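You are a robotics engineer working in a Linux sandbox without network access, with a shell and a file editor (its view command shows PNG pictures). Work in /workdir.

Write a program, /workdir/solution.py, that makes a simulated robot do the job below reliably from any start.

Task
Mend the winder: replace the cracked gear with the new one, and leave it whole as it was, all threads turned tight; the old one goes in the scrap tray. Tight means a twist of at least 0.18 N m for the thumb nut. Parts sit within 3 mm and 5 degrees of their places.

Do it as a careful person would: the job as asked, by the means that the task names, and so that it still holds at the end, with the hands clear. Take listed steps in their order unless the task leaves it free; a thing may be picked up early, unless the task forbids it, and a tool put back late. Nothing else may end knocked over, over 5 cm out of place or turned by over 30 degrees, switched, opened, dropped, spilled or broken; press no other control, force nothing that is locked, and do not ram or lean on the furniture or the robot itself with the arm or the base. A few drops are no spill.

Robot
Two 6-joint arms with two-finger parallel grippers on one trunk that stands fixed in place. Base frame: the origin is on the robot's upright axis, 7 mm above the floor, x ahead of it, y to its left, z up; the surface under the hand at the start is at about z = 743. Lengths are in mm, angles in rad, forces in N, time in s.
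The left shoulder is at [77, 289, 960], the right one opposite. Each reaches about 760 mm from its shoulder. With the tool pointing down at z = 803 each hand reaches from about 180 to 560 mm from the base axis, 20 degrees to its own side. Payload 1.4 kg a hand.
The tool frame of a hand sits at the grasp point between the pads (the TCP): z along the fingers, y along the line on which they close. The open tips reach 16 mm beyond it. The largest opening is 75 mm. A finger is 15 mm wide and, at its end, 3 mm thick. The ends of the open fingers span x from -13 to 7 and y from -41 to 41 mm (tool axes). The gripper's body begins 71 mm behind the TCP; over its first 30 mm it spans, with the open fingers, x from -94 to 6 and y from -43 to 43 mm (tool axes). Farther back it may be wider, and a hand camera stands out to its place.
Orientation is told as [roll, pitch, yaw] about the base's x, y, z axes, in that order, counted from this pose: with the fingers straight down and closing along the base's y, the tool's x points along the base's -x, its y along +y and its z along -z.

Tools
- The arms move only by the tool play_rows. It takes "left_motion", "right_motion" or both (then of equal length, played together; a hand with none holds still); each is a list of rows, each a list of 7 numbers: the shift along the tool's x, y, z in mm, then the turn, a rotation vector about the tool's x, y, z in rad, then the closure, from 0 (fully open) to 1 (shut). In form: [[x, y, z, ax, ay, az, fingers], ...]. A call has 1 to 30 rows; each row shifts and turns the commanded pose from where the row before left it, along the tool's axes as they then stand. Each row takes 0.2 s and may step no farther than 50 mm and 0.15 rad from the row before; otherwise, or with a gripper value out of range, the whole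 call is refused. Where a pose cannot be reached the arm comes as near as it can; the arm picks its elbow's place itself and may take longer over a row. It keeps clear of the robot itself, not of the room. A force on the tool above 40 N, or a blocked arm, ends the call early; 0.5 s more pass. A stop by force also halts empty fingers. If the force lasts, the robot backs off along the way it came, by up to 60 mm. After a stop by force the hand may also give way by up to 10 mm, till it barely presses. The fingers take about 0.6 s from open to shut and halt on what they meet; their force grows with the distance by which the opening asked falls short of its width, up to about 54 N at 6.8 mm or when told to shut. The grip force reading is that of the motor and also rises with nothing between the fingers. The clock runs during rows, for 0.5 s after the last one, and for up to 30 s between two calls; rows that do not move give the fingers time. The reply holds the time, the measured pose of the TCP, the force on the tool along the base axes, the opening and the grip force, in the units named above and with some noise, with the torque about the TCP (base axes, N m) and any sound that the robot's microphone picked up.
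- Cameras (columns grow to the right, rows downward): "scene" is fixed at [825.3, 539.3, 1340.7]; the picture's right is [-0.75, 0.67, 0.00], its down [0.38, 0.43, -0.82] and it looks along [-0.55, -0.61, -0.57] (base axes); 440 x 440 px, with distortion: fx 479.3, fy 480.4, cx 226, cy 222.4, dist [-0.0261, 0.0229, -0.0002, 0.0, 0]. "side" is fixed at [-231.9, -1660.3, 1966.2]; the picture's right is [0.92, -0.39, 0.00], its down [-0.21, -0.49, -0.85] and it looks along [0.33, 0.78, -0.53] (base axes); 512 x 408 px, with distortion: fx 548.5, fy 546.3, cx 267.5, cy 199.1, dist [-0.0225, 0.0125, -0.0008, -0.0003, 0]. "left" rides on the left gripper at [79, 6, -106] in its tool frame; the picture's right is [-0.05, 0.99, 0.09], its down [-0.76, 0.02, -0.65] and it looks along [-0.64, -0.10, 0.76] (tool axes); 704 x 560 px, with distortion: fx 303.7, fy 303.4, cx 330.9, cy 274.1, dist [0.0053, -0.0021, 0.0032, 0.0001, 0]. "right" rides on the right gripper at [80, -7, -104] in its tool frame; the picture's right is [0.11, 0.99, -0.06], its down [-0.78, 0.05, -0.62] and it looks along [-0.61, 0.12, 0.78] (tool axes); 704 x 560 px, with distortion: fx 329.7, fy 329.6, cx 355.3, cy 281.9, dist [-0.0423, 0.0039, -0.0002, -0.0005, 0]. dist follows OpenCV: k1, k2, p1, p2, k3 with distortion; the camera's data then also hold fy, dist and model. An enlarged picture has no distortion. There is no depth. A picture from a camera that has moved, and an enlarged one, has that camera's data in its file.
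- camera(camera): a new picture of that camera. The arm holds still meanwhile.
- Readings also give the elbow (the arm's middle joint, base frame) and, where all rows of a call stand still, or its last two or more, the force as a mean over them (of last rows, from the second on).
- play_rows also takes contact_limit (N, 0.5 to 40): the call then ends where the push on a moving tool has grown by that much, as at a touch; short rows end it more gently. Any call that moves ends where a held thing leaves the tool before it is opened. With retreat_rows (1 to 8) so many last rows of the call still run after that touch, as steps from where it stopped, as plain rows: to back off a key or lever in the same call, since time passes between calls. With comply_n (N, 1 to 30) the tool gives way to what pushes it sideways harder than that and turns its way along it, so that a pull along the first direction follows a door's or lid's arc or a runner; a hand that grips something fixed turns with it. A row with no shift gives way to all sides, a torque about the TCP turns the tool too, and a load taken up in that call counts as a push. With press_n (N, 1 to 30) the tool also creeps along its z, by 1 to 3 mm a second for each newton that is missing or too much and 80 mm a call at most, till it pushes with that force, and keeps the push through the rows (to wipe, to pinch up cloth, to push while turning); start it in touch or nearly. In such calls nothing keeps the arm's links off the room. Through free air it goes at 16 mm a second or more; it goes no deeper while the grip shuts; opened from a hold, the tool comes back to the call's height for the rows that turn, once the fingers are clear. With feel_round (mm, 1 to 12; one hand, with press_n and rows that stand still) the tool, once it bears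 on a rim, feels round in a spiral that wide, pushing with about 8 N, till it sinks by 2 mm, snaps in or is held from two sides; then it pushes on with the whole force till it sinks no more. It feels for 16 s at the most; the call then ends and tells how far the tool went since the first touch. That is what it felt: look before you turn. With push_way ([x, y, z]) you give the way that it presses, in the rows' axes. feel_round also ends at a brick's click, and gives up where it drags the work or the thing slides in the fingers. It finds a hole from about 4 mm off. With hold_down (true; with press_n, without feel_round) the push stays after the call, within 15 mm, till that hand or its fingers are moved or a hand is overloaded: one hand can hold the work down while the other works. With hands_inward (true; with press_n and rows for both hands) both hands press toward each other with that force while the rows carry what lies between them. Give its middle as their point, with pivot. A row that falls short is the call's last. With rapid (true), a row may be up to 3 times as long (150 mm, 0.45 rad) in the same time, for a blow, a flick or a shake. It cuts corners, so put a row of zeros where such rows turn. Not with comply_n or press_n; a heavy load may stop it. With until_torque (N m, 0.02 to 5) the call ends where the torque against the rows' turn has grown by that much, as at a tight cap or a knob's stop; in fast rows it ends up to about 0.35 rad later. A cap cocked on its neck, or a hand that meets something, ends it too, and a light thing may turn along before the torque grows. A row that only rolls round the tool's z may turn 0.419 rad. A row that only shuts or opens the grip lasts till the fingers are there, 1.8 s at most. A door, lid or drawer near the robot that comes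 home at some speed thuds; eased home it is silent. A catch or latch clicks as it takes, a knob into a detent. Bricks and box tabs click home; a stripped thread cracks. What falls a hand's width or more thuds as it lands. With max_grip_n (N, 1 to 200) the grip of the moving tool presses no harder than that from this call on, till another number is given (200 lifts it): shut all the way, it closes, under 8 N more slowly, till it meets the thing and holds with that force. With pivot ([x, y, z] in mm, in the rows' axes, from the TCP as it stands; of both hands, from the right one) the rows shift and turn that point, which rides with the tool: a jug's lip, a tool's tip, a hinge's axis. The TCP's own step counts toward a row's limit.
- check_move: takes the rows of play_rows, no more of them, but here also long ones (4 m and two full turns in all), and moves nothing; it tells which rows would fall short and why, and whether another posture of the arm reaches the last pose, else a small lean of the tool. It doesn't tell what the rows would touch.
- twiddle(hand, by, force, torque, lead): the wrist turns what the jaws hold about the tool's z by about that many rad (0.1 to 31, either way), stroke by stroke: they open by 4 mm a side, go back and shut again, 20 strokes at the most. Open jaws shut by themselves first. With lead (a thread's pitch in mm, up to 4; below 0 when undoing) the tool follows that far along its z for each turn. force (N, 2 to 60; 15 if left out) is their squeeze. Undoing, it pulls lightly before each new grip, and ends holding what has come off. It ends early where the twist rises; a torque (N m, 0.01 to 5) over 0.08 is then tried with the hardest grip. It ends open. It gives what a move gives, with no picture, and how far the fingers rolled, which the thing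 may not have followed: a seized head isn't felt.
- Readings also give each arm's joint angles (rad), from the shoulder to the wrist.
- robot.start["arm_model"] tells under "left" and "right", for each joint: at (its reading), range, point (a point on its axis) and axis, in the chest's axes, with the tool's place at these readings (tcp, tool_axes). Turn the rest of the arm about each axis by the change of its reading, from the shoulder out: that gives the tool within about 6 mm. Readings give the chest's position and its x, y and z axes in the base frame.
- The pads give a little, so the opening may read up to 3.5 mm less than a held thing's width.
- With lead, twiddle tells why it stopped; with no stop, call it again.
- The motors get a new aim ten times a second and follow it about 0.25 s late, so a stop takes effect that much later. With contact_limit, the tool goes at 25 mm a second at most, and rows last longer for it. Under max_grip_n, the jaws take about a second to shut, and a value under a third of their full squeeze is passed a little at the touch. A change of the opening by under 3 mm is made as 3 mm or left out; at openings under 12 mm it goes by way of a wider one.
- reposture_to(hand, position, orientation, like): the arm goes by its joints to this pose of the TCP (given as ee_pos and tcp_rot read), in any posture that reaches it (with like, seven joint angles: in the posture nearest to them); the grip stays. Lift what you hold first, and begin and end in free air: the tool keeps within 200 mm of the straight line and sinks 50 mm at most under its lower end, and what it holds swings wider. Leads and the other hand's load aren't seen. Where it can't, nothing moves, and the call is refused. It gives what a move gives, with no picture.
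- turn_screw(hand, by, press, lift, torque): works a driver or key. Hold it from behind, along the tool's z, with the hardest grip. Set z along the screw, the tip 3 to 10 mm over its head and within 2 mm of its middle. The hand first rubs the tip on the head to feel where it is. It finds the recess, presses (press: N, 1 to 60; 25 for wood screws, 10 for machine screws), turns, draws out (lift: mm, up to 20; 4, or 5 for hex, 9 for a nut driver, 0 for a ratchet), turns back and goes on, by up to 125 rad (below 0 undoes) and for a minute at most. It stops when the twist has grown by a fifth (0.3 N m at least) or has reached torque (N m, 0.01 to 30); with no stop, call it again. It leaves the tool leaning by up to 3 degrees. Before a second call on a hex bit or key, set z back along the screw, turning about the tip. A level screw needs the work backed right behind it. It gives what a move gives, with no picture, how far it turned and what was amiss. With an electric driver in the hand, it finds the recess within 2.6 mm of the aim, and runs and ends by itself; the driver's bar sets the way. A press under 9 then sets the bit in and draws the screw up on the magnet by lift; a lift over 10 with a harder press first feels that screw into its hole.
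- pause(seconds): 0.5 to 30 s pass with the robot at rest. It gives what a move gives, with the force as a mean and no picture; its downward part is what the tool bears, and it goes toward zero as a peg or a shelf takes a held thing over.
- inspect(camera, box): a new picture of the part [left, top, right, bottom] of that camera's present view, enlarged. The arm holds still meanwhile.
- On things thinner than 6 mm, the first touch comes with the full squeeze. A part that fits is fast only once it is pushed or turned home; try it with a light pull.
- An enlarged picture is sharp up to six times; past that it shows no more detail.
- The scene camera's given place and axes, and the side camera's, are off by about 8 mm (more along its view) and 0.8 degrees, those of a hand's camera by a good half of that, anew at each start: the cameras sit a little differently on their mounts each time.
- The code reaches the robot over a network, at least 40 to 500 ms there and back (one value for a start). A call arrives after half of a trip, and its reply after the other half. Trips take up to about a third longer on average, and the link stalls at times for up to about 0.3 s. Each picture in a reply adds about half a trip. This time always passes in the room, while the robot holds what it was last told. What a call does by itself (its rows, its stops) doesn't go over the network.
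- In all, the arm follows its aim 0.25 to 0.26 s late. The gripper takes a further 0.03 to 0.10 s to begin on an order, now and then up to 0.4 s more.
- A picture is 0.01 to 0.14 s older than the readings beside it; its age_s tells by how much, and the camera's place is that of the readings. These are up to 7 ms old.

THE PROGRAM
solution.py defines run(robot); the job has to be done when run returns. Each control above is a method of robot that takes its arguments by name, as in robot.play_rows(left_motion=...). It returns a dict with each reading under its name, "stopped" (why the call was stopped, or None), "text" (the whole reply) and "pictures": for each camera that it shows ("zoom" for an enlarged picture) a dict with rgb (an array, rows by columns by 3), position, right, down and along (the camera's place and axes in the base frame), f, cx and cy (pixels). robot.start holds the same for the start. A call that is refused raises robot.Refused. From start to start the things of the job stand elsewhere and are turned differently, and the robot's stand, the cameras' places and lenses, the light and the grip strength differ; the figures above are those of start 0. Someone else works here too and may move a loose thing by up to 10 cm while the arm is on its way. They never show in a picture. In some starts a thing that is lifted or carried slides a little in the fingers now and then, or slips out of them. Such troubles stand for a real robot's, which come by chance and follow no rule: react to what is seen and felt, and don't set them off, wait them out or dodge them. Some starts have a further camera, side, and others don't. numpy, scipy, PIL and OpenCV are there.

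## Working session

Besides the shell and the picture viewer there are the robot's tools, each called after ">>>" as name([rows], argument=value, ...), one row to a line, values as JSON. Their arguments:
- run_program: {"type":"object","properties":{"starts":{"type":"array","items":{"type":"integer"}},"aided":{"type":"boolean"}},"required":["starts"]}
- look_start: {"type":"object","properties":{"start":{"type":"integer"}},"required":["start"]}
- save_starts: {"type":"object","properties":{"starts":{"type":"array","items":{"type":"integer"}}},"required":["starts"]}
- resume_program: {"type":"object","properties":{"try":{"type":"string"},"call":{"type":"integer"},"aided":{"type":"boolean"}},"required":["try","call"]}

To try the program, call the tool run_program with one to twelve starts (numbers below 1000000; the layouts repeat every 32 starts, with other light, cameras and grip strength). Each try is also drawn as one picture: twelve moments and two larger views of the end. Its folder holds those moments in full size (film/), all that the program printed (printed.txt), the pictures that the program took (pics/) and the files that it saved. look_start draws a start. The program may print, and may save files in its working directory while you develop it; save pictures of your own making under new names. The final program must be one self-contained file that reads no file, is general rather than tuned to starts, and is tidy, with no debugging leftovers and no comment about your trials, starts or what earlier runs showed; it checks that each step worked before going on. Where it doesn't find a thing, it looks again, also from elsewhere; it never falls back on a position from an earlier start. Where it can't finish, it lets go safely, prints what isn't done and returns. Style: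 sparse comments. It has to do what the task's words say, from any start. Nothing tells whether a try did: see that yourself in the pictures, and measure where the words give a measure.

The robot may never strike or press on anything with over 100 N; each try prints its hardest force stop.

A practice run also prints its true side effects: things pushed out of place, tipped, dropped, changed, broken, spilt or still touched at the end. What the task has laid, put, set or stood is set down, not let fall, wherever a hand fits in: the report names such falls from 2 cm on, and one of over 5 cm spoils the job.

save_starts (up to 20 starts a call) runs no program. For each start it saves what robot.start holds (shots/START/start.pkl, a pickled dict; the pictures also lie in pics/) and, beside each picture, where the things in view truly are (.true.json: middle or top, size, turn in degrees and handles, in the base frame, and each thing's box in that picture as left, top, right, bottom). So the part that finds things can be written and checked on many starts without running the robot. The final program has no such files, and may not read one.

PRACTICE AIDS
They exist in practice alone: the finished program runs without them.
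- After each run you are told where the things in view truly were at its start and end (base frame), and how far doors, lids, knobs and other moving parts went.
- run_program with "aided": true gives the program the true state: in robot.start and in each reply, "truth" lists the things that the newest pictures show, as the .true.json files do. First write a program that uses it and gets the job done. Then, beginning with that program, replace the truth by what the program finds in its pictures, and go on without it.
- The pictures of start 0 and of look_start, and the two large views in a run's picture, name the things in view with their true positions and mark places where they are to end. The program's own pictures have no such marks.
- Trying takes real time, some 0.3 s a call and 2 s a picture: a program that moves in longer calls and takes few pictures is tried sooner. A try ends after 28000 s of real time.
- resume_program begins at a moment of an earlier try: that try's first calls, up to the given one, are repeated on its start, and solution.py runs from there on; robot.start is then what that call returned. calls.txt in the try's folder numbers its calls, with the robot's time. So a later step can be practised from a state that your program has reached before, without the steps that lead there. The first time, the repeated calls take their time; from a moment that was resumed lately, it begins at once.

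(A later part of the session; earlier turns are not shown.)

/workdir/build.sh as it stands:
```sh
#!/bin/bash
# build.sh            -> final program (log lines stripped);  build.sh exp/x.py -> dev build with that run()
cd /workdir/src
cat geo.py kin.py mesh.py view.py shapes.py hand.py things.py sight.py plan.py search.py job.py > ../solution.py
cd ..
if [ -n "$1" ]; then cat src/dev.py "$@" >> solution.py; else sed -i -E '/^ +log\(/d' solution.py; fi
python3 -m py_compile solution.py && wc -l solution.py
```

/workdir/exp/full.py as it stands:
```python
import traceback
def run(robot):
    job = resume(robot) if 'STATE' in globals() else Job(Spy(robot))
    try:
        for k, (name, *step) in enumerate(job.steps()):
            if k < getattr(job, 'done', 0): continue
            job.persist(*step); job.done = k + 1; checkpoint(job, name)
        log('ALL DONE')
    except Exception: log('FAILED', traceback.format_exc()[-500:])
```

>>> run_program(starts=[16,17,18,19,20,21])

```text
start 16: the program ran to its end; ended at 1786 s after 701 calls; force stops 0; side effects: none; picture: runs/033_start16/film.png
truly, at the start (base frame, mm): wool winder base middle [467.0, -44.0, 788.0], turned -51.0 degrees; large gear middle [450.0, -23.0, 779.0], turned -51.0 degrees; new gear middle [693.0, -201.0, 759.0], turned -41.0 degrees; gear bridge middle [467.0, -44.0, 780.0], turned -51.0 degrees; crank middle [449.0, -23.0, 805.0], turned -51.0 degrees; winding cone middle [501.0, -87.0, 829.0], turned -51.0 degrees; thumb nut middle [402.0, 35.0, 794.0], turned -51.0 degrees; cracked gear middle [504.0, -84.0, 779.0], turned -51.0 degrees; scrap tray top [283.0, 194.0, 747.0], turned -51.0 degrees; scrap tray middle [283.0, 194.0, 757.0], turned -51.0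 degrees; fabric swatch middle [381.0, 395.0, 743.0], its own corners [[291.0, 368.0, 743.0], [356.0, 309.0, 743.0], [468.0, 422.0, 743.0], [403.0, 481.0, 743.0]], 100% lying open; leaflet middle [675.0, 91.0, 876.0], turned -46.0 degrees; bobbin middle [553.0, 317.0, 753.0], turned -46.0 degrees; empty bobbin middle [520.0, 351.0, 753.0], turned -46.0 degrees; empty bobbin middle [486.0, 386.0, 753.0], turned -46.0 degrees; bobbin tray middle [535.0, 366.0, 749.0], turned -46.0 degrees
truly, at the end (base frame, mm): wool winder base middle [466.0, -44.0, 788.0], turned -51.0 degrees; large gear middle [449.0, -23.0, 779.0], turned -50.0 degrees; new gear middle [500.0, -86.0, 779.0], turned -56.0 degrees; gear bridge middle [465.0, -43.0, 780.0], turned -51.0 degrees; crank middle [449.0, -23.0, 805.0], turned -50.0 degrees; winding cone middle [500.0, -87.0, 829.0], turned -56.0 degrees; thumb nut middle [401.0, 36.0, 794.0], turned 67.0 degrees; cracked gear middle [285.0, 195.0, 763.0], turned -6.0 degrees; scrap tray top [283.0, 194.0, 747.0], turned -51.0 degrees; fabric swatch middle [381.0, 395.0, 743.0], its own corners [[291.0, 368.0, 743.0], [356.0, 309.0, 743.0], [468.0, 422.0, 743.0], [403.0, 481.0, 743.0]], 100% lying open; fabric swatch middle [291.0, 488.0, 744.0], its own corners [[198.0, 476.0, 744.0], [253.0, 407.0, 745.0], [381.0, 501.0, 744.0], [327.0, 569.0, 743.0]], 100% lying open; scrap tray middle [283.0, 194.0, 757.0], turned -51.0 degrees; empty bobbin middle [486.0, 386.0, 753.0], turned -46.0 degrees; tailor chalk middle [272.0, 633.0, 746.0], turned -25.0 degrees; bobbin tray middle [535.0, 366.0, 749.0], turned -46.0 degrees; tailor chalk middle [378.0, 625.0, 746.0], turned 53.0 degrees
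truly, parts that move: thread tension dial turns from 0 (shut) to 110 (open) degrees: 41.1 at the start, 41.1 to 41.1 on the way, 41.1 at the end; bobbin cover slides from 0 (shut) to 32 (open) mm: 0 at the start, 0 to 0 on the way, 0 at the end; stitch selector dial turns from 0 (shut) to 180 (open) degrees: 60 at the start, 60 to 60 on the way, 60 at the end; stitch length dial turns from 0 (shut) to 200 (open) degrees: 100 at the start, 100 to 100 on the way, 100 at the end; needle position dial turns from 0 (shut) to 48 (open) degrees: 24 at the start, 24 to 24 on the way, 24 at the end
The winder is mended and the cracked gear lies in the scrap tray.

start 17: the program ran to its end; ended at 1523 s after 642 calls; force stops 0; side effects: none; picture: runs/033_start17/film.png
truly, at the start (base frame, mm): wool winder base middle [442.0, -159.0, 796.0], turned -79.0 degrees; large gear middle [437.0, -132.0, 787.0], turned -79.0 degrees; new gear middle [499.0, -346.0, 767.0], turned -39.0 degrees; gear bridge middle [442.0, -159.0, 788.0], turned -79.0 degrees; crank middle [437.0, -132.0, 813.0], turned -79.0 degrees; winding cone middle [453.0, -212.0, 837.0], turned -79.0 degrees; thumb nut middle [422.0, -59.0, 802.0], turned -79.0 degrees; cracked gear middle [456.0, -212.0, 787.0], turned -79.0 degrees; scrap tray top [393.0, 134.0, 755.0], turned -68.0 degrees; scrap tray middle [393.0, 134.0, 765.0], turned -68.0 degrees; leaflet middle [633.0, -141.0, 883.0], turned -78.0 degrees; pen cap middle [570.0, -479.0, 758.0], turned -57.0 degrees; felt pen middle [622.0, -445.0, 757.0], turned -57.0 degrees; fabric swatch middle [542.0, 272.0, 751.0], its own corners [[451.0, 297.0, 751.0], [475.0, 212.0, 751.0], [630.0, 249.0, 751.0], [606.0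, 334.0, 751.0]], 100% lying open
truly, at the end (base frame, mm): wool winder base middle [442.0, -158.0, 796.0], turned -79.0 degrees; large gear middle [437.0, -131.0, 787.0], turned -79.0 degrees; new gear middle [453.0, -211.0, 787.0], turned -79.0 degrees; gear bridge middle [443.0, -158.0, 788.0], turned -79.0 degrees; crank middle [437.0, -131.0, 813.0], turned -79.0 degrees; winding cone middle [452.0, -211.0, 837.0], turned -79.0 degrees; thumb nut middle [422.0, -58.0, 802.0], turned 21.0 degrees; cracked gear middle [404.0, 140.0, 771.0], turned -68.0 degrees; scrap tray top [393.0, 134.0, 755.0], turned -68.0 degrees; fabric swatch middle [514.0, 398.0, 752.0], its own corners [[428.0, 437.0, 752.0], [439.0, 349.0, 753.0], [597.0, 362.0, 751.0], [587.0, 449.0, 751.0]], 100% lying open; scrap tray middle [393.0, 134.0, 765.0], turned -68.0 degrees; fabric swatch middle [542.0, 272.0, 751.0], its own corners [[451.0, 297.0, 751.0], [475.0, 212.0, 751.0], [630.0, 249.0, 751.0], [606.0, 334.0, 751.0]], 100% lying open; pen cap middle [570.0, -479.0, 758.0], turned -57.0 degrees; ruler middle [546.0, 601.0, 752.0], turned 13.0 degrees; felt pen middle [622.0, -445.0, 757.0], turned -57.0 degrees; leaflet middle [633.0, -141.0, 883.0], turned -78.0 degrees
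truly, parts that move: thread tension dial turns from 0 (shut) to 110 (open) degrees: 41.1 at the start, 41.1 to 41.1 on the way, 41.1 at the end; thread take-up lever slides from 0 (shut) to 34 (open) mm: 0 at the start, 0 to 0 on the way, 0 at the end; needle position dial turns from 0 (shut) to 48 (open) degrees: 24 at the start, 24 to 24 on the way, 24 at the end; stitch width dial turns from 0 (shut) to 88 (open) degrees: 0 at the start, 0 to 0 on the way, 0 at the end; presser foot slides from 0 (shut) to 9 (open) mm: 8 at the start, 8 to 8 on the way, 8 at the end; sewing pedal turns from 0 (shut) to 12 (open) degrees: -0 at the start, -0 to -0 on the way, -0 at the end
The winder is mended and the cracked gear lies in the scrap tray.

start 18: the program ran to its end; ended at 1353 s after 605 calls; force stops 0; side effects: none; picture: runs/033_start18/film.png
truly, at the start (base frame, mm): wool winder base middle [484.0, -30.0, 803.0], turned -91.0 degrees; large gear middle [485.0, -3.0, 794.0], turned -91.0 degrees; new gear middle [471.0, -240.0, 774.0], turned -150.0 degrees; gear bridge middle [484.0, -30.0, 795.0], turned -91.0 degrees; crank middle [484.0, -3.0, 820.0], turned -91.0 degrees; winding cone middle [483.0, -85.0, 844.0], turned -91.0 degrees; thumb nut middle [486.0, 72.0, 809.0], turned -91.0 degrees; cracked gear middle [487.0, -85.0, 794.0], turned -91.0 degrees; scrap tray top [552.0, 233.0, 762.0], turned -82.0 degrees; scrap tray middle [552.0, 233.0, 772.0], turned -82.0 degrees
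truly, at the end (base frame, mm): wool winder base middle [484.0, -29.0, 803.0], turned -91.0 degrees; large gear middle [484.0, -2.0, 794.0], turned -91.0 degrees; new gear middle [483.0, -84.0, 794.0], turned -90.0 degrees; gear bridge middle [484.0, -29.0, 795.0], turned -91.0 degrees; crank middle [485.0, -2.0, 820.0], turned -91.0 degrees; winding cone middle [483.0, -84.0, 844.0], turned -90.0 degrees; thumb nut middle [485.0, 73.0, 809.0], turned 46.0 degrees; cracked gear middle [552.0, 233.0, 778.0], turned -37.0 degrees; scrap tray top [552.0, 233.0, 762.0], turned -82.0 degrees; pen cap middle [531.0, -458.0, 765.0], turned -60.0 degrees; felt pen middle [584.0, -428.0, 764.0], turned -60.0 degrees; scrap tray middle [552.0, 233.0, 772.0], turned -82.0 degrees; sewing pedal middle [603.0, -596.0, 795.0], turned to -0.0 degrees (shut 0.0, open 12.0); foot control middle [604.0, -596.0, 771.0], turned -102.0 degrees
truly, parts that move: sewing pedal turns from 0 (shut) to 12 (open) degrees: -0 at the start, -0 to -0 on the way, -0 at the end; reverse lever slides from 0 (shut) to 20 (open) mm: -0 at the start, -0 to -0 on the way, -0 at the end; stitch selector dial turns from 0 (shut) to 180 (open) degrees: 60 at the start, 60 to 60 on the way, 60 at the end; stitch length dial turns from 0 (shut) to 200 (open) degrees: 100 at the start, 100 to 100 on the way, 100 at the end; needle position dial turns from 0 (shut) to 48 (open) degrees: 24 at the start, 24 to 24 on the way, 24 at the end; bobbin cover slides from 0 (shut) to 32 (open) mm: 0 at the start, 0 to 0 on the way, 0 at the end; thread tension dial turns from 0 (shut) to 110 (open) degrees: 41.1 at the start, 41.1 to 41.1 on the way, 41.1 at the end; stitch width dial turns from 0 (shut) to 88 (open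) degrees: 0 at the start, 0 to 0 on the way, 0 at the end
The winder is mended and the cracked gear lies in the scrap tray.

start 19: the program ran to its end; ended at 1440 s after 632 calls; force stops 0; side effects: none; picture: runs/033_start19/film.png
truly, at the start (base frame, mm): wool winder base middle [473.0, -168.0, 795.0], turned -54.0 degrees; large gear middle [457.0, -146.0, 786.0], turned -54.0 degrees; new gear middle [614.0, -309.0, 766.0], turned -43.0 degrees; gear bridge middle [473.0, -168.0, 786.0], turned -54.0 degrees; crank middle [457.0, -146.0, 811.0], turned -54.0 degrees; winding cone middle [505.0, -212.0, 835.0], turned -54.0 degrees; thumb nut middle [413.0, -85.0, 800.0], turned -54.0 degrees; cracked gear middle [507.0, -210.0, 786.0], turned -54.0 degrees; scrap tray top [301.0, 84.0, 753.0], turned -45.0 degrees; scrap tray middle [301.0, 84.0, 763.0], turned -45.0 degrees; fabric swatch middle [391.0, 279.0, 750.0], its own corners [[298.0, 265.0, 749.0], [355.0, 197.0, 749.0], [481.0, 295.0, 750.0], [424.0, 362.0, 749.0]], 100% lying open; empty bobbin middle [523.0, 218.0, 759.0], turned -54.0 degrees; empty bobbin middle [494.0, 257.0, 759.0], turned -54.0 degrees; bobbin middle [551.0, 180.0, 759.0], turned -54.0 degrees; bobbin tray middle [540.0, 231.0, 755.0], turned -54.0 degrees; fabric swatch middle [313.0, 383.0, 750.0], its own corners [[220.0, 383.0, 750.0], [265.0, 308.0, 751.0], [404.0, 385.0, 750.0], [359.0, 459.0, 750.0]], 100% lying open
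truly, at the end (base frame, mm): wool winder base middle [472.0, -167.0, 795.0], turned -54.0 degrees; large gear middle [456.0, -145.0, 786.0], turned -49.0 degrees; new gear middle [504.0, -211.0, 786.0], turned -43.0 degrees; gear bridge middle [472.0, -168.0, 786.0], turned -54.0 degrees; crank middle [456.0, -145.0, 811.0], turned -49.0 degrees; winding cone middle [504.0, -211.0, 835.0], turned -43.0 degrees; thumb nut middle [412.0, -84.0, 800.0], turned 61.0 degrees; cracked gear middle [300.0, 85.0, 770.0], turned 20.0 degrees; scrap tray top [301.0, 84.0, 753.0], turned -45.0 degrees; fabric swatch middle [313.0, 383.0, 750.0], its own corners [[220.0, 383.0, 750.0], [265.0, 308.0, 751.0], [404.0, 385.0, 750.0], [359.0, 459.0, 750.0]], 100% lying open; fabric swatch middle [391.0, 279.0, 750.0], its own corners [[298.0, 265.0, 749.0], [355.0, 197.0, 749.0], [481.0, 295.0, 750.0], [424.0, 362.0, 749.0]], 100% lying open; empty bobbin middle [494.0, 257.0, 759.0], turned -54.0 degrees; bobbin middle [527.0, 282.0, 759.0], turned -54.0 degrees; empty bobbin middle [523.0, 218.0, 759.0], turned -54.0 degrees; bobbin tray middle [540.0, 231.0, 755.0], turned -54.0 degrees; scrap tray middle [301.0, 84.0, 763.0], turned -45.0 degrees
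truly, parts that move: bobbin cover slides from 0 (shut) to 32 (open) mm: 0 at the start, 0 to 0 on the way, 0 at the end; stitch selector dial turns from 0 (shut) to 180 (open) degrees: 60 at the start, 60 to 60 on the way, 60 at the end; reverse lever slides from 0 (shut) to 20 (open) mm: -0 at the start, -0 to -0 on the way, -0 at the end; stitch length dial turns from 0 (shut) to 200 (open) degrees: 100 at the start, 100 to 100 on the way, 100 at the end; accessory drawer slides from 0 (shut) to 95 (open) mm: 0 at the start, 0 to 0 on the way, 0 at the end
The winder is mended and the cracked gear lies in the scrap tray.

start 20: the program ran to its end; ended at 672 s after 260 calls; force stops 0; side effects: none; picture: runs/033_start20/film.png
truly, at the start (base frame, mm): wool winder base middle [429.0, 123.0, 802.0], turned -35.0 degrees; large gear middle [406.0, 138.0, 793.0], turned -35.0 degrees; new gear middle [653.0, 41.0, 773.0], turned -48.0 degrees; gear bridge middle [429.0, 123.0, 794.0], turned -35.0 degrees; crank middle [406.0, 138.0, 819.0], turned -35.0 degrees; winding cone middle [473.0, 91.0, 843.0], turned -35.0 degrees; thumb nut middle [345.0, 181.0, 808.0], turned -35.0 degrees; cracked gear middle [475.0, 94.0, 793.0], turned -35.0 degrees; scrap tray top [214.0, 316.0, 761.0], turned -33.0 degrees; scrap tray middle [214.0, 316.0, 771.0], turned -33.0 degrees; leaflet middle [609.0, 300.0, 890.0], turned -34.0 degrees; bobbin middle [441.0, 494.0, 767.0], turned -34.0 degrees; empty bobbin middle [401.0, 521.0, 767.0], turned -34.0 degrees; thread tension dial middle [624.0, 448.0, 1027.0], turned to 41.1 degrees (shut 0.0, open 110.0); empty bobbin middle [361.0, 547.0, 767.0], turned -34.0 degrees; fabric swatch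 middle [257.0, 533.0, 757.0], its own corners [[174.0, 488.0, 757.0], [251.0, 444.0, 757.0], [336.0, 578.0, 757.0], [259.0, 622.0, 757.0]], 100% lying open
truly, at the end (base frame, mm): wool winder base middle [429.0, 123.0, 802.0], turned -35.0 degrees; large gear middle [407.0, 138.0, 793.0], turned -35.0 degrees; new gear middle [670.0, -65.0, 773.0], turned -50.0 degrees; gear bridge middle [429.0, 123.0, 794.0], turned -35.0 degrees; crank middle [273.0, 192.0, 777.0], turned -20.0 degrees; winding cone middle [343.0, 318.0, 801.0], turned -35.0 degrees; thumb nut middle [327.0, 255.0, 767.0], turned -134.0 degrees; cracked gear middle [475.0, 94.0, 793.0], turned -35.0 degrees; scrap tray top [214.0, 316.0, 761.0], turned -33.0 degrees; scrap tray middle [214.0, 316.0, 771.0], turned -33.0 degrees; fabric swatch middle [257.0, 533.0, 757.0], its own corners [[174.0, 488.0, 757.0], [251.0, 444.0, 757.0], [336.0, 578.0, 757.0], [259.0, 622.0, 757.0]], 100% lying open; empty bobbin middle [361.0, 547.0, 767.0], turned -34.0 degrees; bobbin tray middle [413.0, 538.0, 763.0], turned -34.0 degrees; fabric swatch middle [149.0, 604.0, 758.0], its own corners [[60.0, 572.0, 758.0], [129.0, 517.0, 759.0], [234.0, 637.0, 758.0], [166.0, 691.0, 758.0]], 100% lying open; tailor chalk middle [240.0, 684.0, 760.0], turned -2.0 degrees; leaflet middle [609.0, 300.0, 890.0], turned -34.0 degrees
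truly, parts that move: thread tension dial turns from 0 (shut) to 110 (open) degrees: 41.1 at the start, 41.1 to 41.1 on the way, 41.1 at the end; needle position dial turns from 0 (shut) to 48 (open) degrees: 24 at the start, 24 to 24 on the way, 24 at the end; thread take-up lever slides from 0 (shut) to 34 (open) mm: 0 at the start, 0 to 0 on the way, 0 at the end
Stopped because there is no room to move the bridge. Not done: take off the bridge, put the cracked gear in the scrap tray, fit the new gear, put back the bridge, screw on the thumb nut, put back the crank, put back the cone, check the work.

start 21: the program ran to its end; ended at 1523 s after 653 calls; force stops 0; side effects: none; picture: runs/033_start21/film.png
truly, at the start (base frame, mm): wool winder base middle [437.0, -20.0, 801.0], turned -45.0 degrees; large gear middle [418.0, -1.0, 792.0], turned -45.0 degrees; new gear middle [574.0, -112.0, 772.0], turned -70.0 degrees; gear bridge middle [437.0, -20.0, 792.0], turned -45.0 degrees; crank middle [417.0, -1.0, 817.0], turned -45.0 degrees; winding cone middle [476.0, -58.0, 841.0], turned -45.0 degrees; thumb nut middle [364.0, 52.0, 806.0], turned -45.0 degrees; cracked gear middle [478.0, -56.0, 792.0], turned -45.0 degrees; scrap tray top [267.0, 277.0, 759.0], turned -53.0 degrees; scrap tray middle [267.0, 277.0, 769.0], turned -53.0 degrees; leaflet middle [588.0, 156.0, 888.0], turned -47.0 degrees; thread tension dial middle [636.0, 297.0, 1025.0], turned to 41.1 degrees (shut 0.0, open 110.0); bobbin middle [468.0, 384.0, 765.0], turned -47.0 degrees; bobbin cover middle [598.0, 311.0, 827.0], slid to 0.0 (shut 0.0, open 32.0); empty bobbin middle [436.0, 419.0, 765.0], turned -47.0 degrees; needle position dial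 middle [696.0, 234.0, 1025.0], turned to 24.0 degrees (shut 0.0, open 48.0)
truly, at the end (base frame, mm): wool winder base middle [437.0, -20.0, 801.0], turned -45.0 degrees; large gear middle [418.0, -1.0, 792.0], turned -45.0 degrees; new gear middle [476.0, -58.0, 792.0], turned -45.0 degrees; gear bridge middle [437.0, -20.0, 792.0], turned -45.0 degrees; crank middle [418.0, -1.0, 817.0], turned -45.0 degrees; winding cone middle [476.0, -58.0, 841.0], turned -45.0 degrees; thumb nut middle [365.0, 52.0, 806.0], turned -144.0 degrees; cracked gear middle [268.0, 283.0, 776.0], turned -8.0 degrees; scrap tray top [267.0, 277.0, 759.0], turned -53.0 degrees; fabric swatch middle [297.0, 463.0, 756.0], its own corners [[207.0, 438.0, 756.0], [272.0, 378.0, 756.0], [385.0, 489.0, 756.0], [320.0, 550.0, 756.0]], 100% lying open; scrap tray middle [267.0, 277.0, 769.0], turned -53.0 degrees; empty bobbin middle [403.0, 454.0, 765.0], turned -47.0 degrees; empty bobbin middle [436.0, 419.0, 765.0], turned -47.0 degrees; bobbin middle [433.0, 483.0, 765.0], turned -47.0 degrees; bobbin tray middle [451.0, 433.0, 761.0], turned -47.0 degrees; fabric swatch middle [208.0, 557.0, 757.0], its own corners [[115.0, 546.0, 756.0], [169.0, 477.0, 757.0], [298.0, 570.0, 756.0], [245.0, 638.0, 756.0]], 100% lying open
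truly, parts that move: thread tension dial turns from 0 (shut) to 110 (open) degrees: 41.1 at the start, 41.1 to 41.1 on the way, 41.1 at the end; bobbin cover slides from 0 (shut) to 32 (open) mm: 0 at the start, 0 to 0 on the way, 0 at the end; needle position dial turns from 0 (shut) to 48 (open) degrees: 24 at the start, 24 to 24 on the way, 24 at the end; reverse lever slides from 0 (shut) to 20 (open) mm: -0 at the start, -0 to -0 on the way, -0 at the end; stitch length dial turns from 0 (shut) to 200 (open) degrees: 100 at the start, 100 to 100 on the way, 100 at the end; stitch selector dial turns from 0 (shut) to 180 (open) degrees: 60 at the start, 60 to 60 on the way, 60 at the end; accessory drawer slides from 0 (shut) to 95 (open) mm: 0 at the start, 0 to 0 on the way, 0 at the end
The winder is mended and the cracked gear lies in the scrap tray.
```

View /workdir/runs/033_start20/film.png

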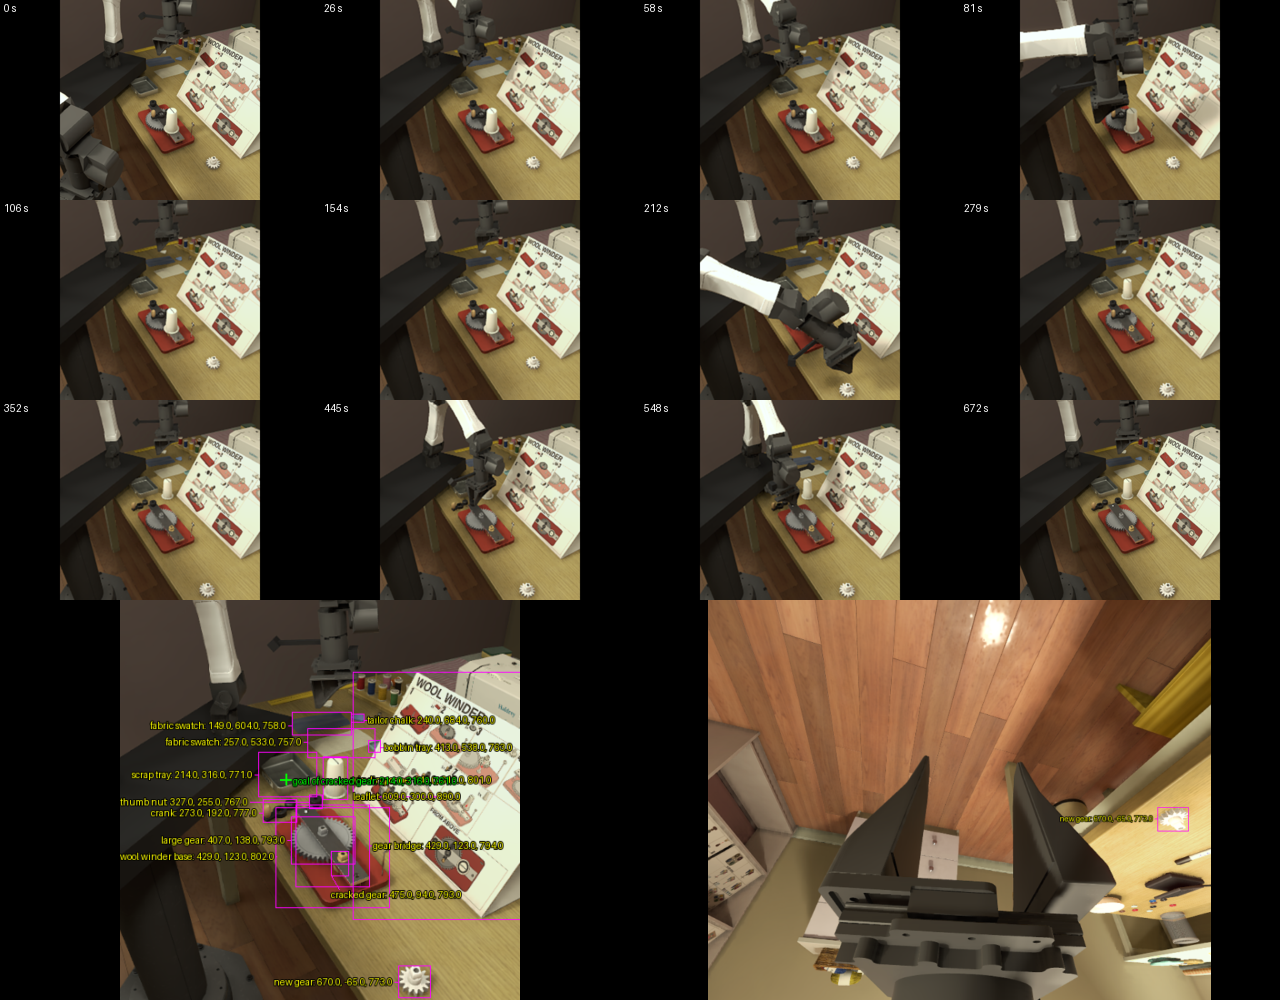

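```bash
cd /workdir; cat exp/mc.py; cat exp/short.py
```

```text
# offline Monte Carlo of the planner: mixed layouts, things moved at random.  mc.py x first last [chance]
from lib import *
SCENES=[];FAR=float(os.environ.get("FAR",0))
for d in sorted(glob.glob('/workdir/runs/02[4678]_*'))[::-1]:
    F=sorted(glob.glob(d+'/ck_*.pkl'),key=lambda f:int(f.split('_')[-1][:-4]))
    if len(F)>1 and int(d.split('start')[-1])%32 not in [s for s,_ in SCENES]: SCENES.append((int(d.split('start')[-1])%32,F[:2]))
def warp(m,D):
    M=np.c_[D[:2,:2],(D[:2,:2]@(0,-900)+D[:2,3]+(0,900))/2]
    return cv2.warpAffine(m.astype(np.uint8),M,m.shape[::-1],flags=cv2.INTER_NEAREST,borderMode=cv2.BORDER_REPLICATE)>0
def scene(seed):
    rng=np.random.default_rng(seed)
    while True:
        st,f=SCENES[seed%len(SCENES)];c,c2=(pickle.load(open(x,'rb')) for x in f);B=bench(st)
        for k in('new gear','scrap tray'): c['things'][k]=c2['things'][k]
        W=c['things']['winder'][0];D=nudge(np.eye(4),np.r_[rng.normal(0,(25,45)),0,0,0,rng.normal(0,0.3)],W[:3,3])
        for t in B.things:
            T=c['things'][t.name][0];t.pose=None if T is None else D@T
        for h,x in zip(B.hands,c['hands']): h.errors=x['errors']
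        B.top,B.bare=warp(c['extra']['top'],D),warp(c['extra']['bare'],D)
        if not 355<B.base.pose[0,3]<520 or B.top[450,90]: continue
        if FAR: seed+=1
        far=[np.linalg.norm((t.pose[:3,3]-h.chain.foot)[:2]) for t,h in zip((B.tray,B.new),B.hands)]
        if FAR<max(far) and far[0]<690 and far[1]<660 and abs(yaw_of(B.base.pose)+1.57)<.87 and min(B.tray.pose[0,3],B.new.pose[0,3])>230: return B,rng,st
def shove(B,thing,rng):
    ter=Terrain(B.known(thing),B.table,6)
    for _ in range(100):
        a=rng.uniform(0,7);T=at(*rng.uniform(50,100)*np.array([np.cos(a),np.sin(a)]))@thing.pose
        P=apply(T,thing.points);u,v=Terrain.cells(P).T
        if ter.grid[v,u].max()<B.table+1 and B.top[v,u].all(): thing.pose=T;return True
def simulate(seed,chance):
    B,rng,st=scene(seed);t0=time.time();out=[f'{seed} s{st} '+str([int(np.linalg.norm((t.pose[:3,3]-h.chain.foot)[:2])) for t,h in zip((B.tray,B.new),B.hands)])];left=[3]
    def desc(p): return f"{p.hand.side[0]}{np.degrees(tilt_of(p.grasp@pose(DOWN))):.0f}"
    def pick(thing,plan):
        if left[0] and B.stands(thing) and rng.random()<chance and shove(B,thing,rng):
            left[0]-=1;out.append('MOVE '+thing.name[:5]);raise Mishap('moved')
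        out.append(thing.name[:5]+' '+desc(plan));plan.hand.held=thing;thing.seated=False;plan.hand.grip=inv(plan.grasp)
        if hasattr(plan,'jaws'):
            thing.jaws=plan.jaws
            if plan.jaws!=thing.handles[0].jaws(): out[-1]+=f'*{plan.jaws[0]}'
    def put(hand,goal,seated=False):
        t=hand.held
        if tilt_of(goal)>.1: out.append('TILT');goal=at(*goal[:2,3],B.table,yaw_of(goal))
        t.pose=goal;t.seated=seated;hand.held=None
    def unscrew():
        B.ready_nut() if hasattr(B,'ready_nut') else None
        h,g,lo,hi=B.stroke();out.append(f'stroke {h.side[0]} {hi-lo:.1f}');h.held=B.nut;h.grip=inv(at(yaw=hi)@g);B.nut.seated=False
    def screw_on():
        B.bring(B.nut,B.seats(B.nut),B.start_nut);h,g,lo,hi=B.stroke();out.append(f'stroke {h.side[0]} {hi-lo:.1f}')
    B.pick=pick;B.set_down=B.scrap=put;B.fit=B.start_nut=lambda h,g:put(h,g,True);B.unscrew=unscrew;B.screw_on=screw_on
    B.robot.Refused=ZeroDivisionError
    try:
        for name,*step in B.steps()[1:-2]: B.persist(*step)
    except Trouble as e: out.append('!!!'+str(e));picture(B,f'/tmp/mc{seed}.png')
    print(' | '.join(out),f't{time.time()-t0:.0f}',flush=True)
    return B
def picture(B,f):
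    im=np.dstack([B.bare*120+B.top*60]*3).astype(np.uint8)
    for k,t in enumerate(B.known()):
        u,v=Terrain.cells(apply(t.pose,t.points)).T;im[v,u]=[(0,0,255),(0,255,0),(255,0,0),(0,255,255),(255,0,255),(255,255,0)][k%6]
    for h in B.hands: cv2.circle(im,tuple(int(x) for x in Terrain.cells(h.chain.foot)),5,(255,255,255),-1)
    im=np.ascontiguousarray(im.transpose(1,0,2)[380:20:-1,700:150:-1]);cv2.putText(im,f[5:-4],(5,20),0,.7,(0,255,255),2);cv2.imwrite(f,im)
if len(sys.argv)>3:
    for seed in range(int(sys.argv[2]),int(sys.argv[3])): simulate(seed,float(sys.argv[4]))
import traceback
# takes cone and crank off and puts them back, twice
def run(robot):
    job = Job(Spy(robot))
    try:
        job.persist(job.survey); checkpoint(job, 'survey')
        for k in range(2):
            for step in ((job.take_off, job.cone), (job.take_off, job.crank), (job.refit, job.crank), (job.refit, job.cone)):
                job.persist(*step)
        log('ALL DONE')
    except Exception: log('FAILED', traceback.format_exc()[-500:])
```

```bash
cd /workdir && ./build.sh exp/full.py
```

```text
2061 solution.py
```

>>> run_program(starts=[20,52,19,51,16,53], aided=true)

```text
start 20: the program ran to its end; ended at 1269 s after 465 calls; force stops 0; side effects: none; picture: runs/034_start20/film.png
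truly, at the start (base frame, mm): wool winder base middle [429.0, 123.0, 802.0], turned -35.0 degrees; large gear middle [406.0, 138.0, 793.0], turned -35.0 degrees; new gear middle [653.0, 41.0, 773.0], turned -48.0 degrees; gear bridge middle [429.0, 123.0, 794.0], turned -35.0 degrees; crank middle [406.0, 138.0, 819.0], turned -35.0 degrees; winding cone middle [473.0, 91.0, 843.0], turned -35.0 degrees; thumb nut middle [345.0, 181.0, 808.0], turned -35.0 degrees; cracked gear middle [475.0, 94.0, 793.0], turned -35.0 degrees; scrap tray top [214.0, 316.0, 761.0], turned -33.0 degrees; scrap tray middle [214.0, 316.0, 771.0], turned -33.0 degrees; leaflet middle [609.0, 300.0, 890.0], turned -34.0 degrees; bobbin middle [441.0, 494.0, 767.0], turned -34.0 degrees; empty bobbin middle [401.0, 521.0, 767.0], turned -34.0 degrees; thread tension dial middle [624.0, 448.0, 1027.0], turned to 41.1 degrees (shut 0.0, open 110.0); empty bobbin middle [361.0, 547.0, 767.0], turned -34.0 degrees; fabric swatch middle [257.0, 533.0, 757.0], its own corners [[174.0, 488.0, 757.0], [251.0, 444.0, 757.0], [336.0, 578.0, 757.0], [259.0, 622.0, 757.0]], 100% lying open
truly, at the end (base frame, mm): wool winder base middle [428.0, 123.0, 802.0], turned -35.0 degrees; large gear middle [406.0, 138.0, 793.0], turned -35.0 degrees; new gear middle [678.0, -75.0, 773.0], turned -50.0 degrees; gear bridge middle [428.0, 123.0, 794.0], turned -35.0 degrees; crank middle [349.0, 286.0, 777.0], turned -80.0 degrees; winding cone middle [246.0, 189.0, 801.0], turned 70.0 degrees; thumb nut middle [473.0, 229.0, 767.0], turned -123.0 degrees; cracked gear middle [475.0, 94.0, 793.0], turned -35.0 degrees; scrap tray top [214.0, 316.0, 761.0], turned -33.0 degrees; scrap tray middle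 [214.0, 316.0, 771.0], turned -33.0 degrees; fabric swatch middle [257.0, 533.0, 757.0], its own corners [[174.0, 488.0, 757.0], [251.0, 444.0, 757.0], [336.0, 578.0, 757.0], [259.0, 622.0, 757.0]], 100% lying open; leaflet middle [611.0, 301.0, 890.0], turned -34.0 degrees; empty bobbin middle [361.0, 547.0, 767.0], turned -34.0 degrees; bobbin tray middle [413.0, 538.0, 763.0], turned -34.0 degrees; fabric swatch middle [149.0, 604.0, 758.0], its own corners [[60.0, 572.0, 758.0], [129.0, 517.0, 759.0], [234.0, 637.0, 758.0], [166.0, 691.0, 758.0]], 100% lying open
truly, parts that move: thread tension dial turns from 0 (shut) to 110 (open) degrees: 41.1 at the start, 41.1 to 41.1 on the way, 41.1 at the end; needle position dial turns from 0 (shut) to 48 (open) degrees: 24 at the start, 24 to 24 on the way, 24 at the end; thread take-up lever slides from 0 (shut) to 34 (open) mm: 0 at the start, 0 to 0 on the way, 0 at the end

start 52: the program ran to its end; ended at 1878 s after 855 calls; force stops 1, the hardest at 40 N; side effects: none; picture: runs/034_start52/film.png
truly, at the start (base frame, mm): wool winder base middle [429.0, 123.0, 797.0], turned -35.0 degrees; large gear middle [406.0, 138.0, 788.0], turned -35.0 degrees; new gear middle [653.0, 41.0, 768.0], turned -48.0 degrees; gear bridge middle [429.0, 123.0, 789.0], turned -35.0 degrees; crank middle [406.0, 138.0, 814.0], turned -35.0 degrees; winding cone middle [473.0, 91.0, 838.0], turned -35.0 degrees; thumb nut middle [345.0, 181.0, 803.0], turned -35.0 degrees; cracked gear middle [475.0, 94.0, 788.0], turned -35.0 degrees; scrap tray top [214.0, 316.0, 756.0], turned -33.0 degrees; scrap tray middle [214.0, 316.0, 766.0], turned -33.0 degrees; fabric swatch middle [257.0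, 533.0, 752.0], its own corners [[174.0, 488.0, 752.0], [251.0, 444.0, 752.0], [336.0, 578.0, 752.0], [259.0, 622.0, 752.0]], 100% lying open; bobbin middle [441.0, 494.0, 762.0], turned -34.0 degrees; leaflet middle [609.0, 300.0, 885.0], turned -34.0 degrees; empty bobbin middle [401.0, 521.0, 762.0], turned -34.0 degrees; empty bobbin middle [361.0, 547.0, 762.0], turned -34.0 degrees; bobbin tray middle [413.0, 538.0, 758.0], turned -34.0 degrees
truly, at the end (base frame, mm): wool winder base middle [428.0, 123.0, 797.0], turned -36.0 degrees; large gear middle [406.0, 139.0, 788.0], turned -36.0 degrees; new gear middle [472.0, 90.0, 788.0], turned -36.0 degrees; gear bridge middle [428.0, 122.0, 789.0], turned -36.0 degrees; crank middle [407.0, 139.0, 814.0], turned -36.0 degrees; winding cone middle [472.0, 90.0, 838.0], turned -36.0 degrees; thumb nut middle [346.0, 183.0, 803.0], turned 46.0 degrees; cracked gear middle [215.0, 317.0, 772.0], turned -123.0 degrees; scrap tray top [214.0, 316.0, 756.0], turned -33.0 degrees; scrap tray middle [214.0, 316.0, 766.0], turned -33.0 degrees; fabric swatch middle [257.0, 533.0, 752.0], its own corners [[174.0, 488.0, 752.0], [251.0, 444.0, 752.0], [336.0, 578.0, 752.0], [259.0, 622.0, 752.0]], 100% lying open; empty bobbin middle [361.0, 547.0, 762.0], turned -34.0 degrees; bobbin tray middle [413.0, 538.0, 758.0], turned -34.0 degrees; fabric swatch middle [149.0, 604.0, 753.0], its own corners [[60.0, 572.0, 753.0], [129.0, 517.0, 754.0], [234.0, 637.0, 753.0], [166.0, 691.0, 753.0]], 100% lying open; tailor chalk middle [240.0, 684.0, 755.0], turned -2.0 degrees; thread tension dial middle [624.0, 448.0, 1022.0], turned to 41.1 degrees (shut 0.0, open 110.0)
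truly, parts that move: stitch length dial turns from 0 (shut) to 200 (open) degrees: 100 at the start, 100 to 100 on the way, 100 at the end; stitch selector dial turns from 0 (shut) to 180 (open) degrees: 60 at the start, 60 to 60 on the way, 60 at the end; needle position dial turns from 0 (shut) to 48 (open) degrees: 24 at the start, 24 to 24 on the way, 24 at the end; thread tension dial turns from 0 (shut) to 110 (open) degrees: 41.1 at the start, 41.1 to 41.1 on the way, 41.1 at the end; stitch width dial turns from 0 (shut) to 88 (open) degrees: 0 at the start, 0 to 0 on the way, 0 at the end

start 19: the program ran to its end; ended at 2076 s after 923 calls; force stops 0; side effects: winder cone is still touched; picture: runs/034_start19/film.png
truly, at the start (base frame, mm): wool winder base middle [473.0, -168.0, 795.0], turned -54.0 degrees; large gear middle [457.0, -146.0, 786.0], turned -54.0 degrees; new gear middle [614.0, -309.0, 766.0], turned -43.0 degrees; gear bridge middle [473.0, -168.0, 786.0], turned -54.0 degrees; crank middle [457.0, -146.0, 811.0], turned -54.0 degrees; winding cone middle [505.0, -212.0, 835.0], turned -54.0 degrees; thumb nut middle [413.0, -85.0, 800.0], turned -54.0 degrees; cracked gear middle [507.0, -210.0, 786.0], turned -54.0 degrees; scrap tray top [301.0, 84.0, 753.0], turned -45.0 degrees; scrap tray middle [301.0, 84.0, 763.0], turned -45.0 degrees; fabric swatch middle [391.0, 279.0, 750.0], its own corners [[298.0, 265.0, 749.0], [355.0, 197.0, 749.0], [481.0, 295.0, 750.0], [424.0, 362.0, 749.0]], 100% lying open; empty bobbin middle [523.0, 218.0, 759.0], turned -54.0 degrees; empty bobbin middle [494.0, 257.0, 759.0], turned -54.0 degrees; bobbin middle [551.0, 180.0, 759.0], turned -54.0 degrees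; bobbin tray middle [540.0, 231.0, 755.0], turned -54.0 degrees; fabric swatch middle [313.0, 383.0, 750.0], its own corners [[220.0, 383.0, 750.0], [265.0, 308.0, 751.0], [404.0, 385.0, 750.0], [359.0, 459.0, 750.0]], 100% lying open
truly, at the end (base frame, mm): wool winder base middle [473.0, -167.0, 795.0], turned -54.0 degrees; large gear middle [456.0, -145.0, 786.0], turned -67.0 degrees; new gear middle [504.0, -212.0, 786.0], turned -15.0 degrees; gear bridge middle [472.0, -167.0, 786.0], turned -55.0 degrees; crank middle [456.0, -145.0, 811.0], turned -66.0 degrees; winding cone middle [504.0, -211.0, 844.0], turned -99.0 degrees; thumb nut middle [413.0, -84.0, 800.0], turned -29.0 degrees; cracked gear middle [304.0, 89.0, 770.0], turned 1.0 degrees; scrap tray top [301.0, 84.0, 753.0], turned -45.0 degrees; leaflet middle [642.0, -60.0, 882.0], turned -54.0 degrees; fabric swatch middle [313.0, 383.0, 750.0], its own corners [[220.0, 383.0, 750.0], [265.0, 308.0, 751.0], [404.0, 385.0, 750.0], [359.0, 459.0, 750.0]], 100% lying open; fabric swatch middle [391.0, 279.0, 750.0], its own corners [[298.0, 265.0, 749.0], [355.0, 197.0, 749.0], [481.0, 295.0, 750.0], [424.0, 362.0, 749.0]], 100% lying open; empty bobbin middle [494.0, 257.0, 759.0], turned -54.0 degrees; felt pen middle [755.0, -352.0, 755.0], turned -4.0 degrees; reverse lever middle [792.0, -86.0, 909.0], slid to -0.0 (shut 0.0, open 20.0); bobbin middle [527.0, 282.0, 759.0], turned -54.0 degrees
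truly, parts that move: bobbin cover slides from 0 (shut) to 32 (open) mm: 0 at the start, 0 to 0 on the way, 0 at the end; stitch selector dial turns from 0 (shut) to 180 (open) degrees: 60 at the start, 60 to 60 on the way, 60 at the end; reverse lever slides from 0 (shut) to 20 (open) mm: -0 at the start, -0 to -0 on the way, -0 at the end; stitch length dial turns from 0 (shut) to 200 (open) degrees: 100 at the start, 100 to 100 on the way, 100 at the end

start 51: the program ran to its end; ended at 1398 s after 604 calls; force stops 0; side effects: none; picture: runs/034_start51/film.png
truly, at the start (base frame, mm): wool winder base middle [473.0, -168.0, 797.0], turned -54.0 degrees; large gear middle [457.0, -146.0, 788.0], turned -54.0 degrees; new gear middle [614.0, -309.0, 768.0], turned -43.0 degrees; gear bridge middle [473.0, -168.0, 789.0], turned -54.0 degrees; crank middle [457.0, -146.0, 814.0], turned -54.0 degrees; winding cone middle [505.0, -212.0, 838.0], turned -54.0 degrees; thumb nut middle [413.0, -85.0, 803.0], turned -54.0 degrees; cracked gear middle [507.0, -210.0, 788.0], turned -54.0 degrees; scrap tray top [301.0, 84.0, 756.0], turned -45.0 degrees; scrap tray middle [301.0, 84.0, 766.0], turned -45.0 degrees; fabric swatch middle [391.0, 279.0, 752.0], its own corners [[298.0, 265.0, 752.0], [355.0, 197.0, 752.0], [481.0, 295.0, 752.0], [424.0, 362.0, 752.0]], 100% lying open; empty bobbin middle [523.0, 218.0, 762.0], turned -54.0 degrees; bobbin middle [551.0, 180.0, 762.0], turned -54.0 degrees; empty bobbin middle [494.0, 257.0, 762.0], turned -54.0 degrees; leaflet middle [642.0, -60.0, 885.0], turned -54.0 degrees; bobbin tray middle [540.0, 231.0, 758.0], turned -54.0 degrees
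truly, at the end (base frame, mm): wool winder base middle [472.0, -168.0, 797.0], turned -54.0 degrees; large gear middle [456.0, -146.0, 788.0], turned -54.0 degrees; new gear middle [504.0, -212.0, 788.0], turned -53.0 degrees; gear bridge middle [471.0, -168.0, 789.0], turned -54.0 degrees; crank middle [456.0, -146.0, 814.0], turned -54.0 degrees; winding cone middle [503.0, -212.0, 838.0], turned -53.0 degrees; thumb nut middle [412.0, -85.0, 803.0], turned 87.0 degrees; cracked gear middle [303.0, 86.0, 772.0], turned 1.0 degrees; scrap tray top [301.0, 84.0, 756.0], turned -45.0 degrees; tailor chalk middle [412.0, 436.0, 755.0], turned 37.0 degrees; fabric swatch middle [391.0, 279.0, 752.0], its own corners [[298.0, 265.0, 752.0], [355.0, 197.0, 752.0], [481.0, 295.0, 752.0], [424.0, 362.0, 752.0]], 100% lying open; ruler middle [264.0, 540.0, 753.0], turned 45.0 degrees; tailor chalk middle [418.0, 526.0, 755.0], turned -37.0 degrees; thimble middle [488.0, 413.0, 762.0], turned -86.0 degrees; empty bobbin middle [494.0, 257.0, 762.0], turned -54.0 degrees; empty bobbin middle [523.0, 218.0, 762.0], turned -54.0 degrees
truly, parts that move: bobbin cover slides from 0 (shut) to 32 (open) mm: 0 at the start, 0 to 0 on the way, 0 at the end

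start 16: the program ran to its end; ended at 1630 s after 646 calls; force stops 0; side effects: none; picture: runs/034_start16/film.png
truly, at the start (base frame, mm): wool winder base middle [467.0, -44.0, 788.0], turned -51.0 degrees; large gear middle [450.0, -23.0, 779.0], turned -51.0 degrees; new gear middle [693.0, -201.0, 759.0], turned -41.0 degrees; gear bridge middle [467.0, -44.0, 780.0], turned -51.0 degrees; crank middle [449.0, -23.0, 805.0], turned -51.0 degrees; winding cone middle [501.0, -87.0, 829.0], turned -51.0 degrees; thumb nut middle [402.0, 35.0, 794.0], turned -51.0 degrees; cracked gear middle [504.0, -84.0, 779.0], turned -51.0 degrees; scrap tray top [283.0, 194.0, 747.0], turned -51.0 degrees; scrap tray middle [283.0, 194.0, 757.0], turned -51.0 degrees; fabric swatch middle [381.0, 395.0, 743.0], its own corners [[291.0, 368.0, 743.0], [356.0, 309.0, 743.0], [468.0, 422.0, 743.0], [403.0, 481.0, 743.0]], 100% lying open; leaflet middle [675.0, 91.0, 876.0], turned -46.0 degrees; bobbin middle [553.0, 317.0, 753.0], turned -46.0 degrees; empty bobbin middle [520.0, 351.0, 753.0], turned -46.0 degrees; empty bobbin middle [486.0, 386.0, 753.0], turned -46.0 degrees; bobbin tray middle [535.0, 366.0, 749.0], turned -46.0 degrees
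truly, at the end (base frame, mm): wool winder base middle [467.0, -43.0, 788.0], turned -51.0 degrees; large gear middle [450.0, -22.0, 779.0], turned -51.0 degrees; new gear middle [501.0, -86.0, 779.0], turned -52.0 degrees; gear bridge middle [466.0, -43.0, 780.0], turned -51.0 degrees; crank middle [450.0, -22.0, 805.0], turned -51.0 degrees; winding cone middle [501.0, -86.0, 829.0], turned -52.0 degrees; thumb nut middle [402.0, 36.0, 794.0], turned 81.0 degrees; cracked gear middle [282.0, 196.0, 763.0], turned -6.0 degrees; scrap tray top [283.0, 194.0, 747.0], turned -51.0 degrees; fabric swatch middle [381.0, 395.0, 743.0], its own corners [[291.0, 368.0, 743.0], [356.0, 309.0, 743.0], [468.0, 422.0, 743.0], [403.0, 481.0, 743.0]], 100% lying open; fabric swatch middle [291.0, 488.0, 744.0], its own corners [[198.0, 476.0, 744.0], [253.0, 407.0, 745.0], [381.0, 501.0, 744.0], [327.0, 569.0, 743.0]], 100% lying open; scrap tray middle [283.0, 194.0, 757.0], turned -51.0 degrees; tailor chalk middle [272.0, 633.0, 746.0], turned -25.0 degrees; bobbin tray middle [535.0, 366.0, 749.0], turned -46.0 degrees; bobbin middle [550.0, 381.0, 753.0], turned -46.0 degrees; tailor chalk middle [378.0, 625.0, 746.0], turned 53.0 degrees
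truly, parts that move: thread tension dial turns from 0 (shut) to 110 (open) degrees: 41.1 at the start, 41.1 to 41.1 on the way, 41.1 at the end; bobbin cover slides from 0 (shut) to 32 (open) mm: 0 at the start, 0 to 0 on the way, 0 at the end; stitch selector dial turns from 0 (shut) to 180 (open) degrees: 60 at the start, 60 to 60 on the way, 60 at the end; stitch length dial turns from 0 (shut) to 200 (open) degrees: 100 at the start, 100 to 100 on the way, 100 at the end

start 53: the program ran to its end; ended at 1578 s after 609 calls; force stops 0; side effects: none; picture: runs/034_start53/film.png
truly, at the start (base frame, mm): wool winder base middle [437.0, -20.0, 798.0], turned -45.0 degrees; large gear middle [418.0, -1.0, 789.0], turned -45.0 degrees; new gear middle [574.0, -112.0, 769.0], turned -70.0 degrees; gear bridge middle [437.0, -20.0, 789.0], turned -45.0 degrees; crank middle [417.0, -1.0, 814.0], turned -45.0 degrees; winding cone middle [476.0, -58.0, 838.0], turned -45.0 degrees; thumb nut middle [364.0, 52.0, 803.0], turned -45.0 degrees; cracked gear middle [478.0, -56.0, 789.0], turned -45.0 degrees; scrap tray top [268.0, 277.0, 756.0], turned -53.0 degrees; scrap tray middle [268.0, 277.0, 766.0], turned -53.0 degrees; leaflet middle [588.0, 156.0, 885.0], turned -47.0 degrees; thread tension dial middle [636.0, 297.0, 1022.0], turned to 41.1 degrees (shut 0.0, open 110.0); bobbin middle [468.0, 384.0, 762.0], turned -47.0 degrees; bobbin cover middle [598.0, 311.0, 824.0], slid to 0.0 (shut 0.0, open 32.0); empty bobbin middle [436.0, 418.0, 762.0], turned -47.0 degrees; bobbin middle [608.0, 320.0, 816.0], turned -47.0 degrees
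truly, at the end (base frame, mm): wool winder base middle [437.0, -20.0, 798.0], turned -45.0 degrees; large gear middle [417.0, 0.0, 789.0], turned -45.0 degrees; new gear middle [475.0, -58.0, 789.0], turned -45.0 degrees; gear bridge middle [436.0, -20.0, 789.0], turned -45.0 degrees; crank middle [417.0, 0.0, 814.0], turned -44.0 degrees; winding cone middle [475.0, -58.0, 838.0], turned -45.0 degrees; thumb nut middle [364.0, 52.0, 803.0], turned 78.0 degrees; cracked gear middle [268.0, 277.0, 773.0], turned -8.0 degrees; scrap tray top [268.0, 277.0, 756.0], turned -53.0 degrees; fabric swatch middle [297.0, 463.0, 753.0], its own corners [[207.0, 438.0, 752.0], [272.0, 378.0, 752.0], [385.0, 489.0, 753.0], [320.0, 550.0, 752.0]], 100% lying open; scrap tray middle [268.0, 277.0, 766.0], turned -53.0 degrees; empty bobbin middle [403.0, 453.0, 762.0], turned -47.0 degrees; empty bobbin middle [436.0, 418.0, 762.0], turned -47.0 degrees; bobbin middle [433.0, 483.0, 762.0], turned -47.0 degrees; bobbin tray middle [451.0, 433.0, 758.0], turned -47.0 degrees; fabric swatch middle [208.0, 557.0, 753.0], its own corners [[115.0, 546.0, 753.0], [170.0, 477.0, 754.0], [298.0, 570.0, 753.0], [245.0, 638.0, 753.0]], 100% lying open
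truly, parts that move: thread tension dial turns from 0 (shut) to 110 (open) degrees: 41.1 at the start, 41.1 to 41.1 on the way, 41.1 at the end; bobbin cover slides from 0 (shut) to 32 (open) mm: 0 at the start, 0 to 0 on the way, 0 at the end; stitch selector dial turns from 0 (shut) to 180 (open) degrees: 60 at the start, 60 to 60 on the way, 60 at the end; stitch length dial turns from 0 (shut) to 200 (open) degrees: 100 at the start, 100 to 100 on the way, 100 at the end; needle position dial turns from 0 (shut) to 48 (open) degrees: 24 at the start, 24 to 24 on the way, 24 at the end; stitch width dial turns from 0 (shut) to 88 (open) degrees: 0 at the start, 0 to 0 on the way, 0 at the end
```

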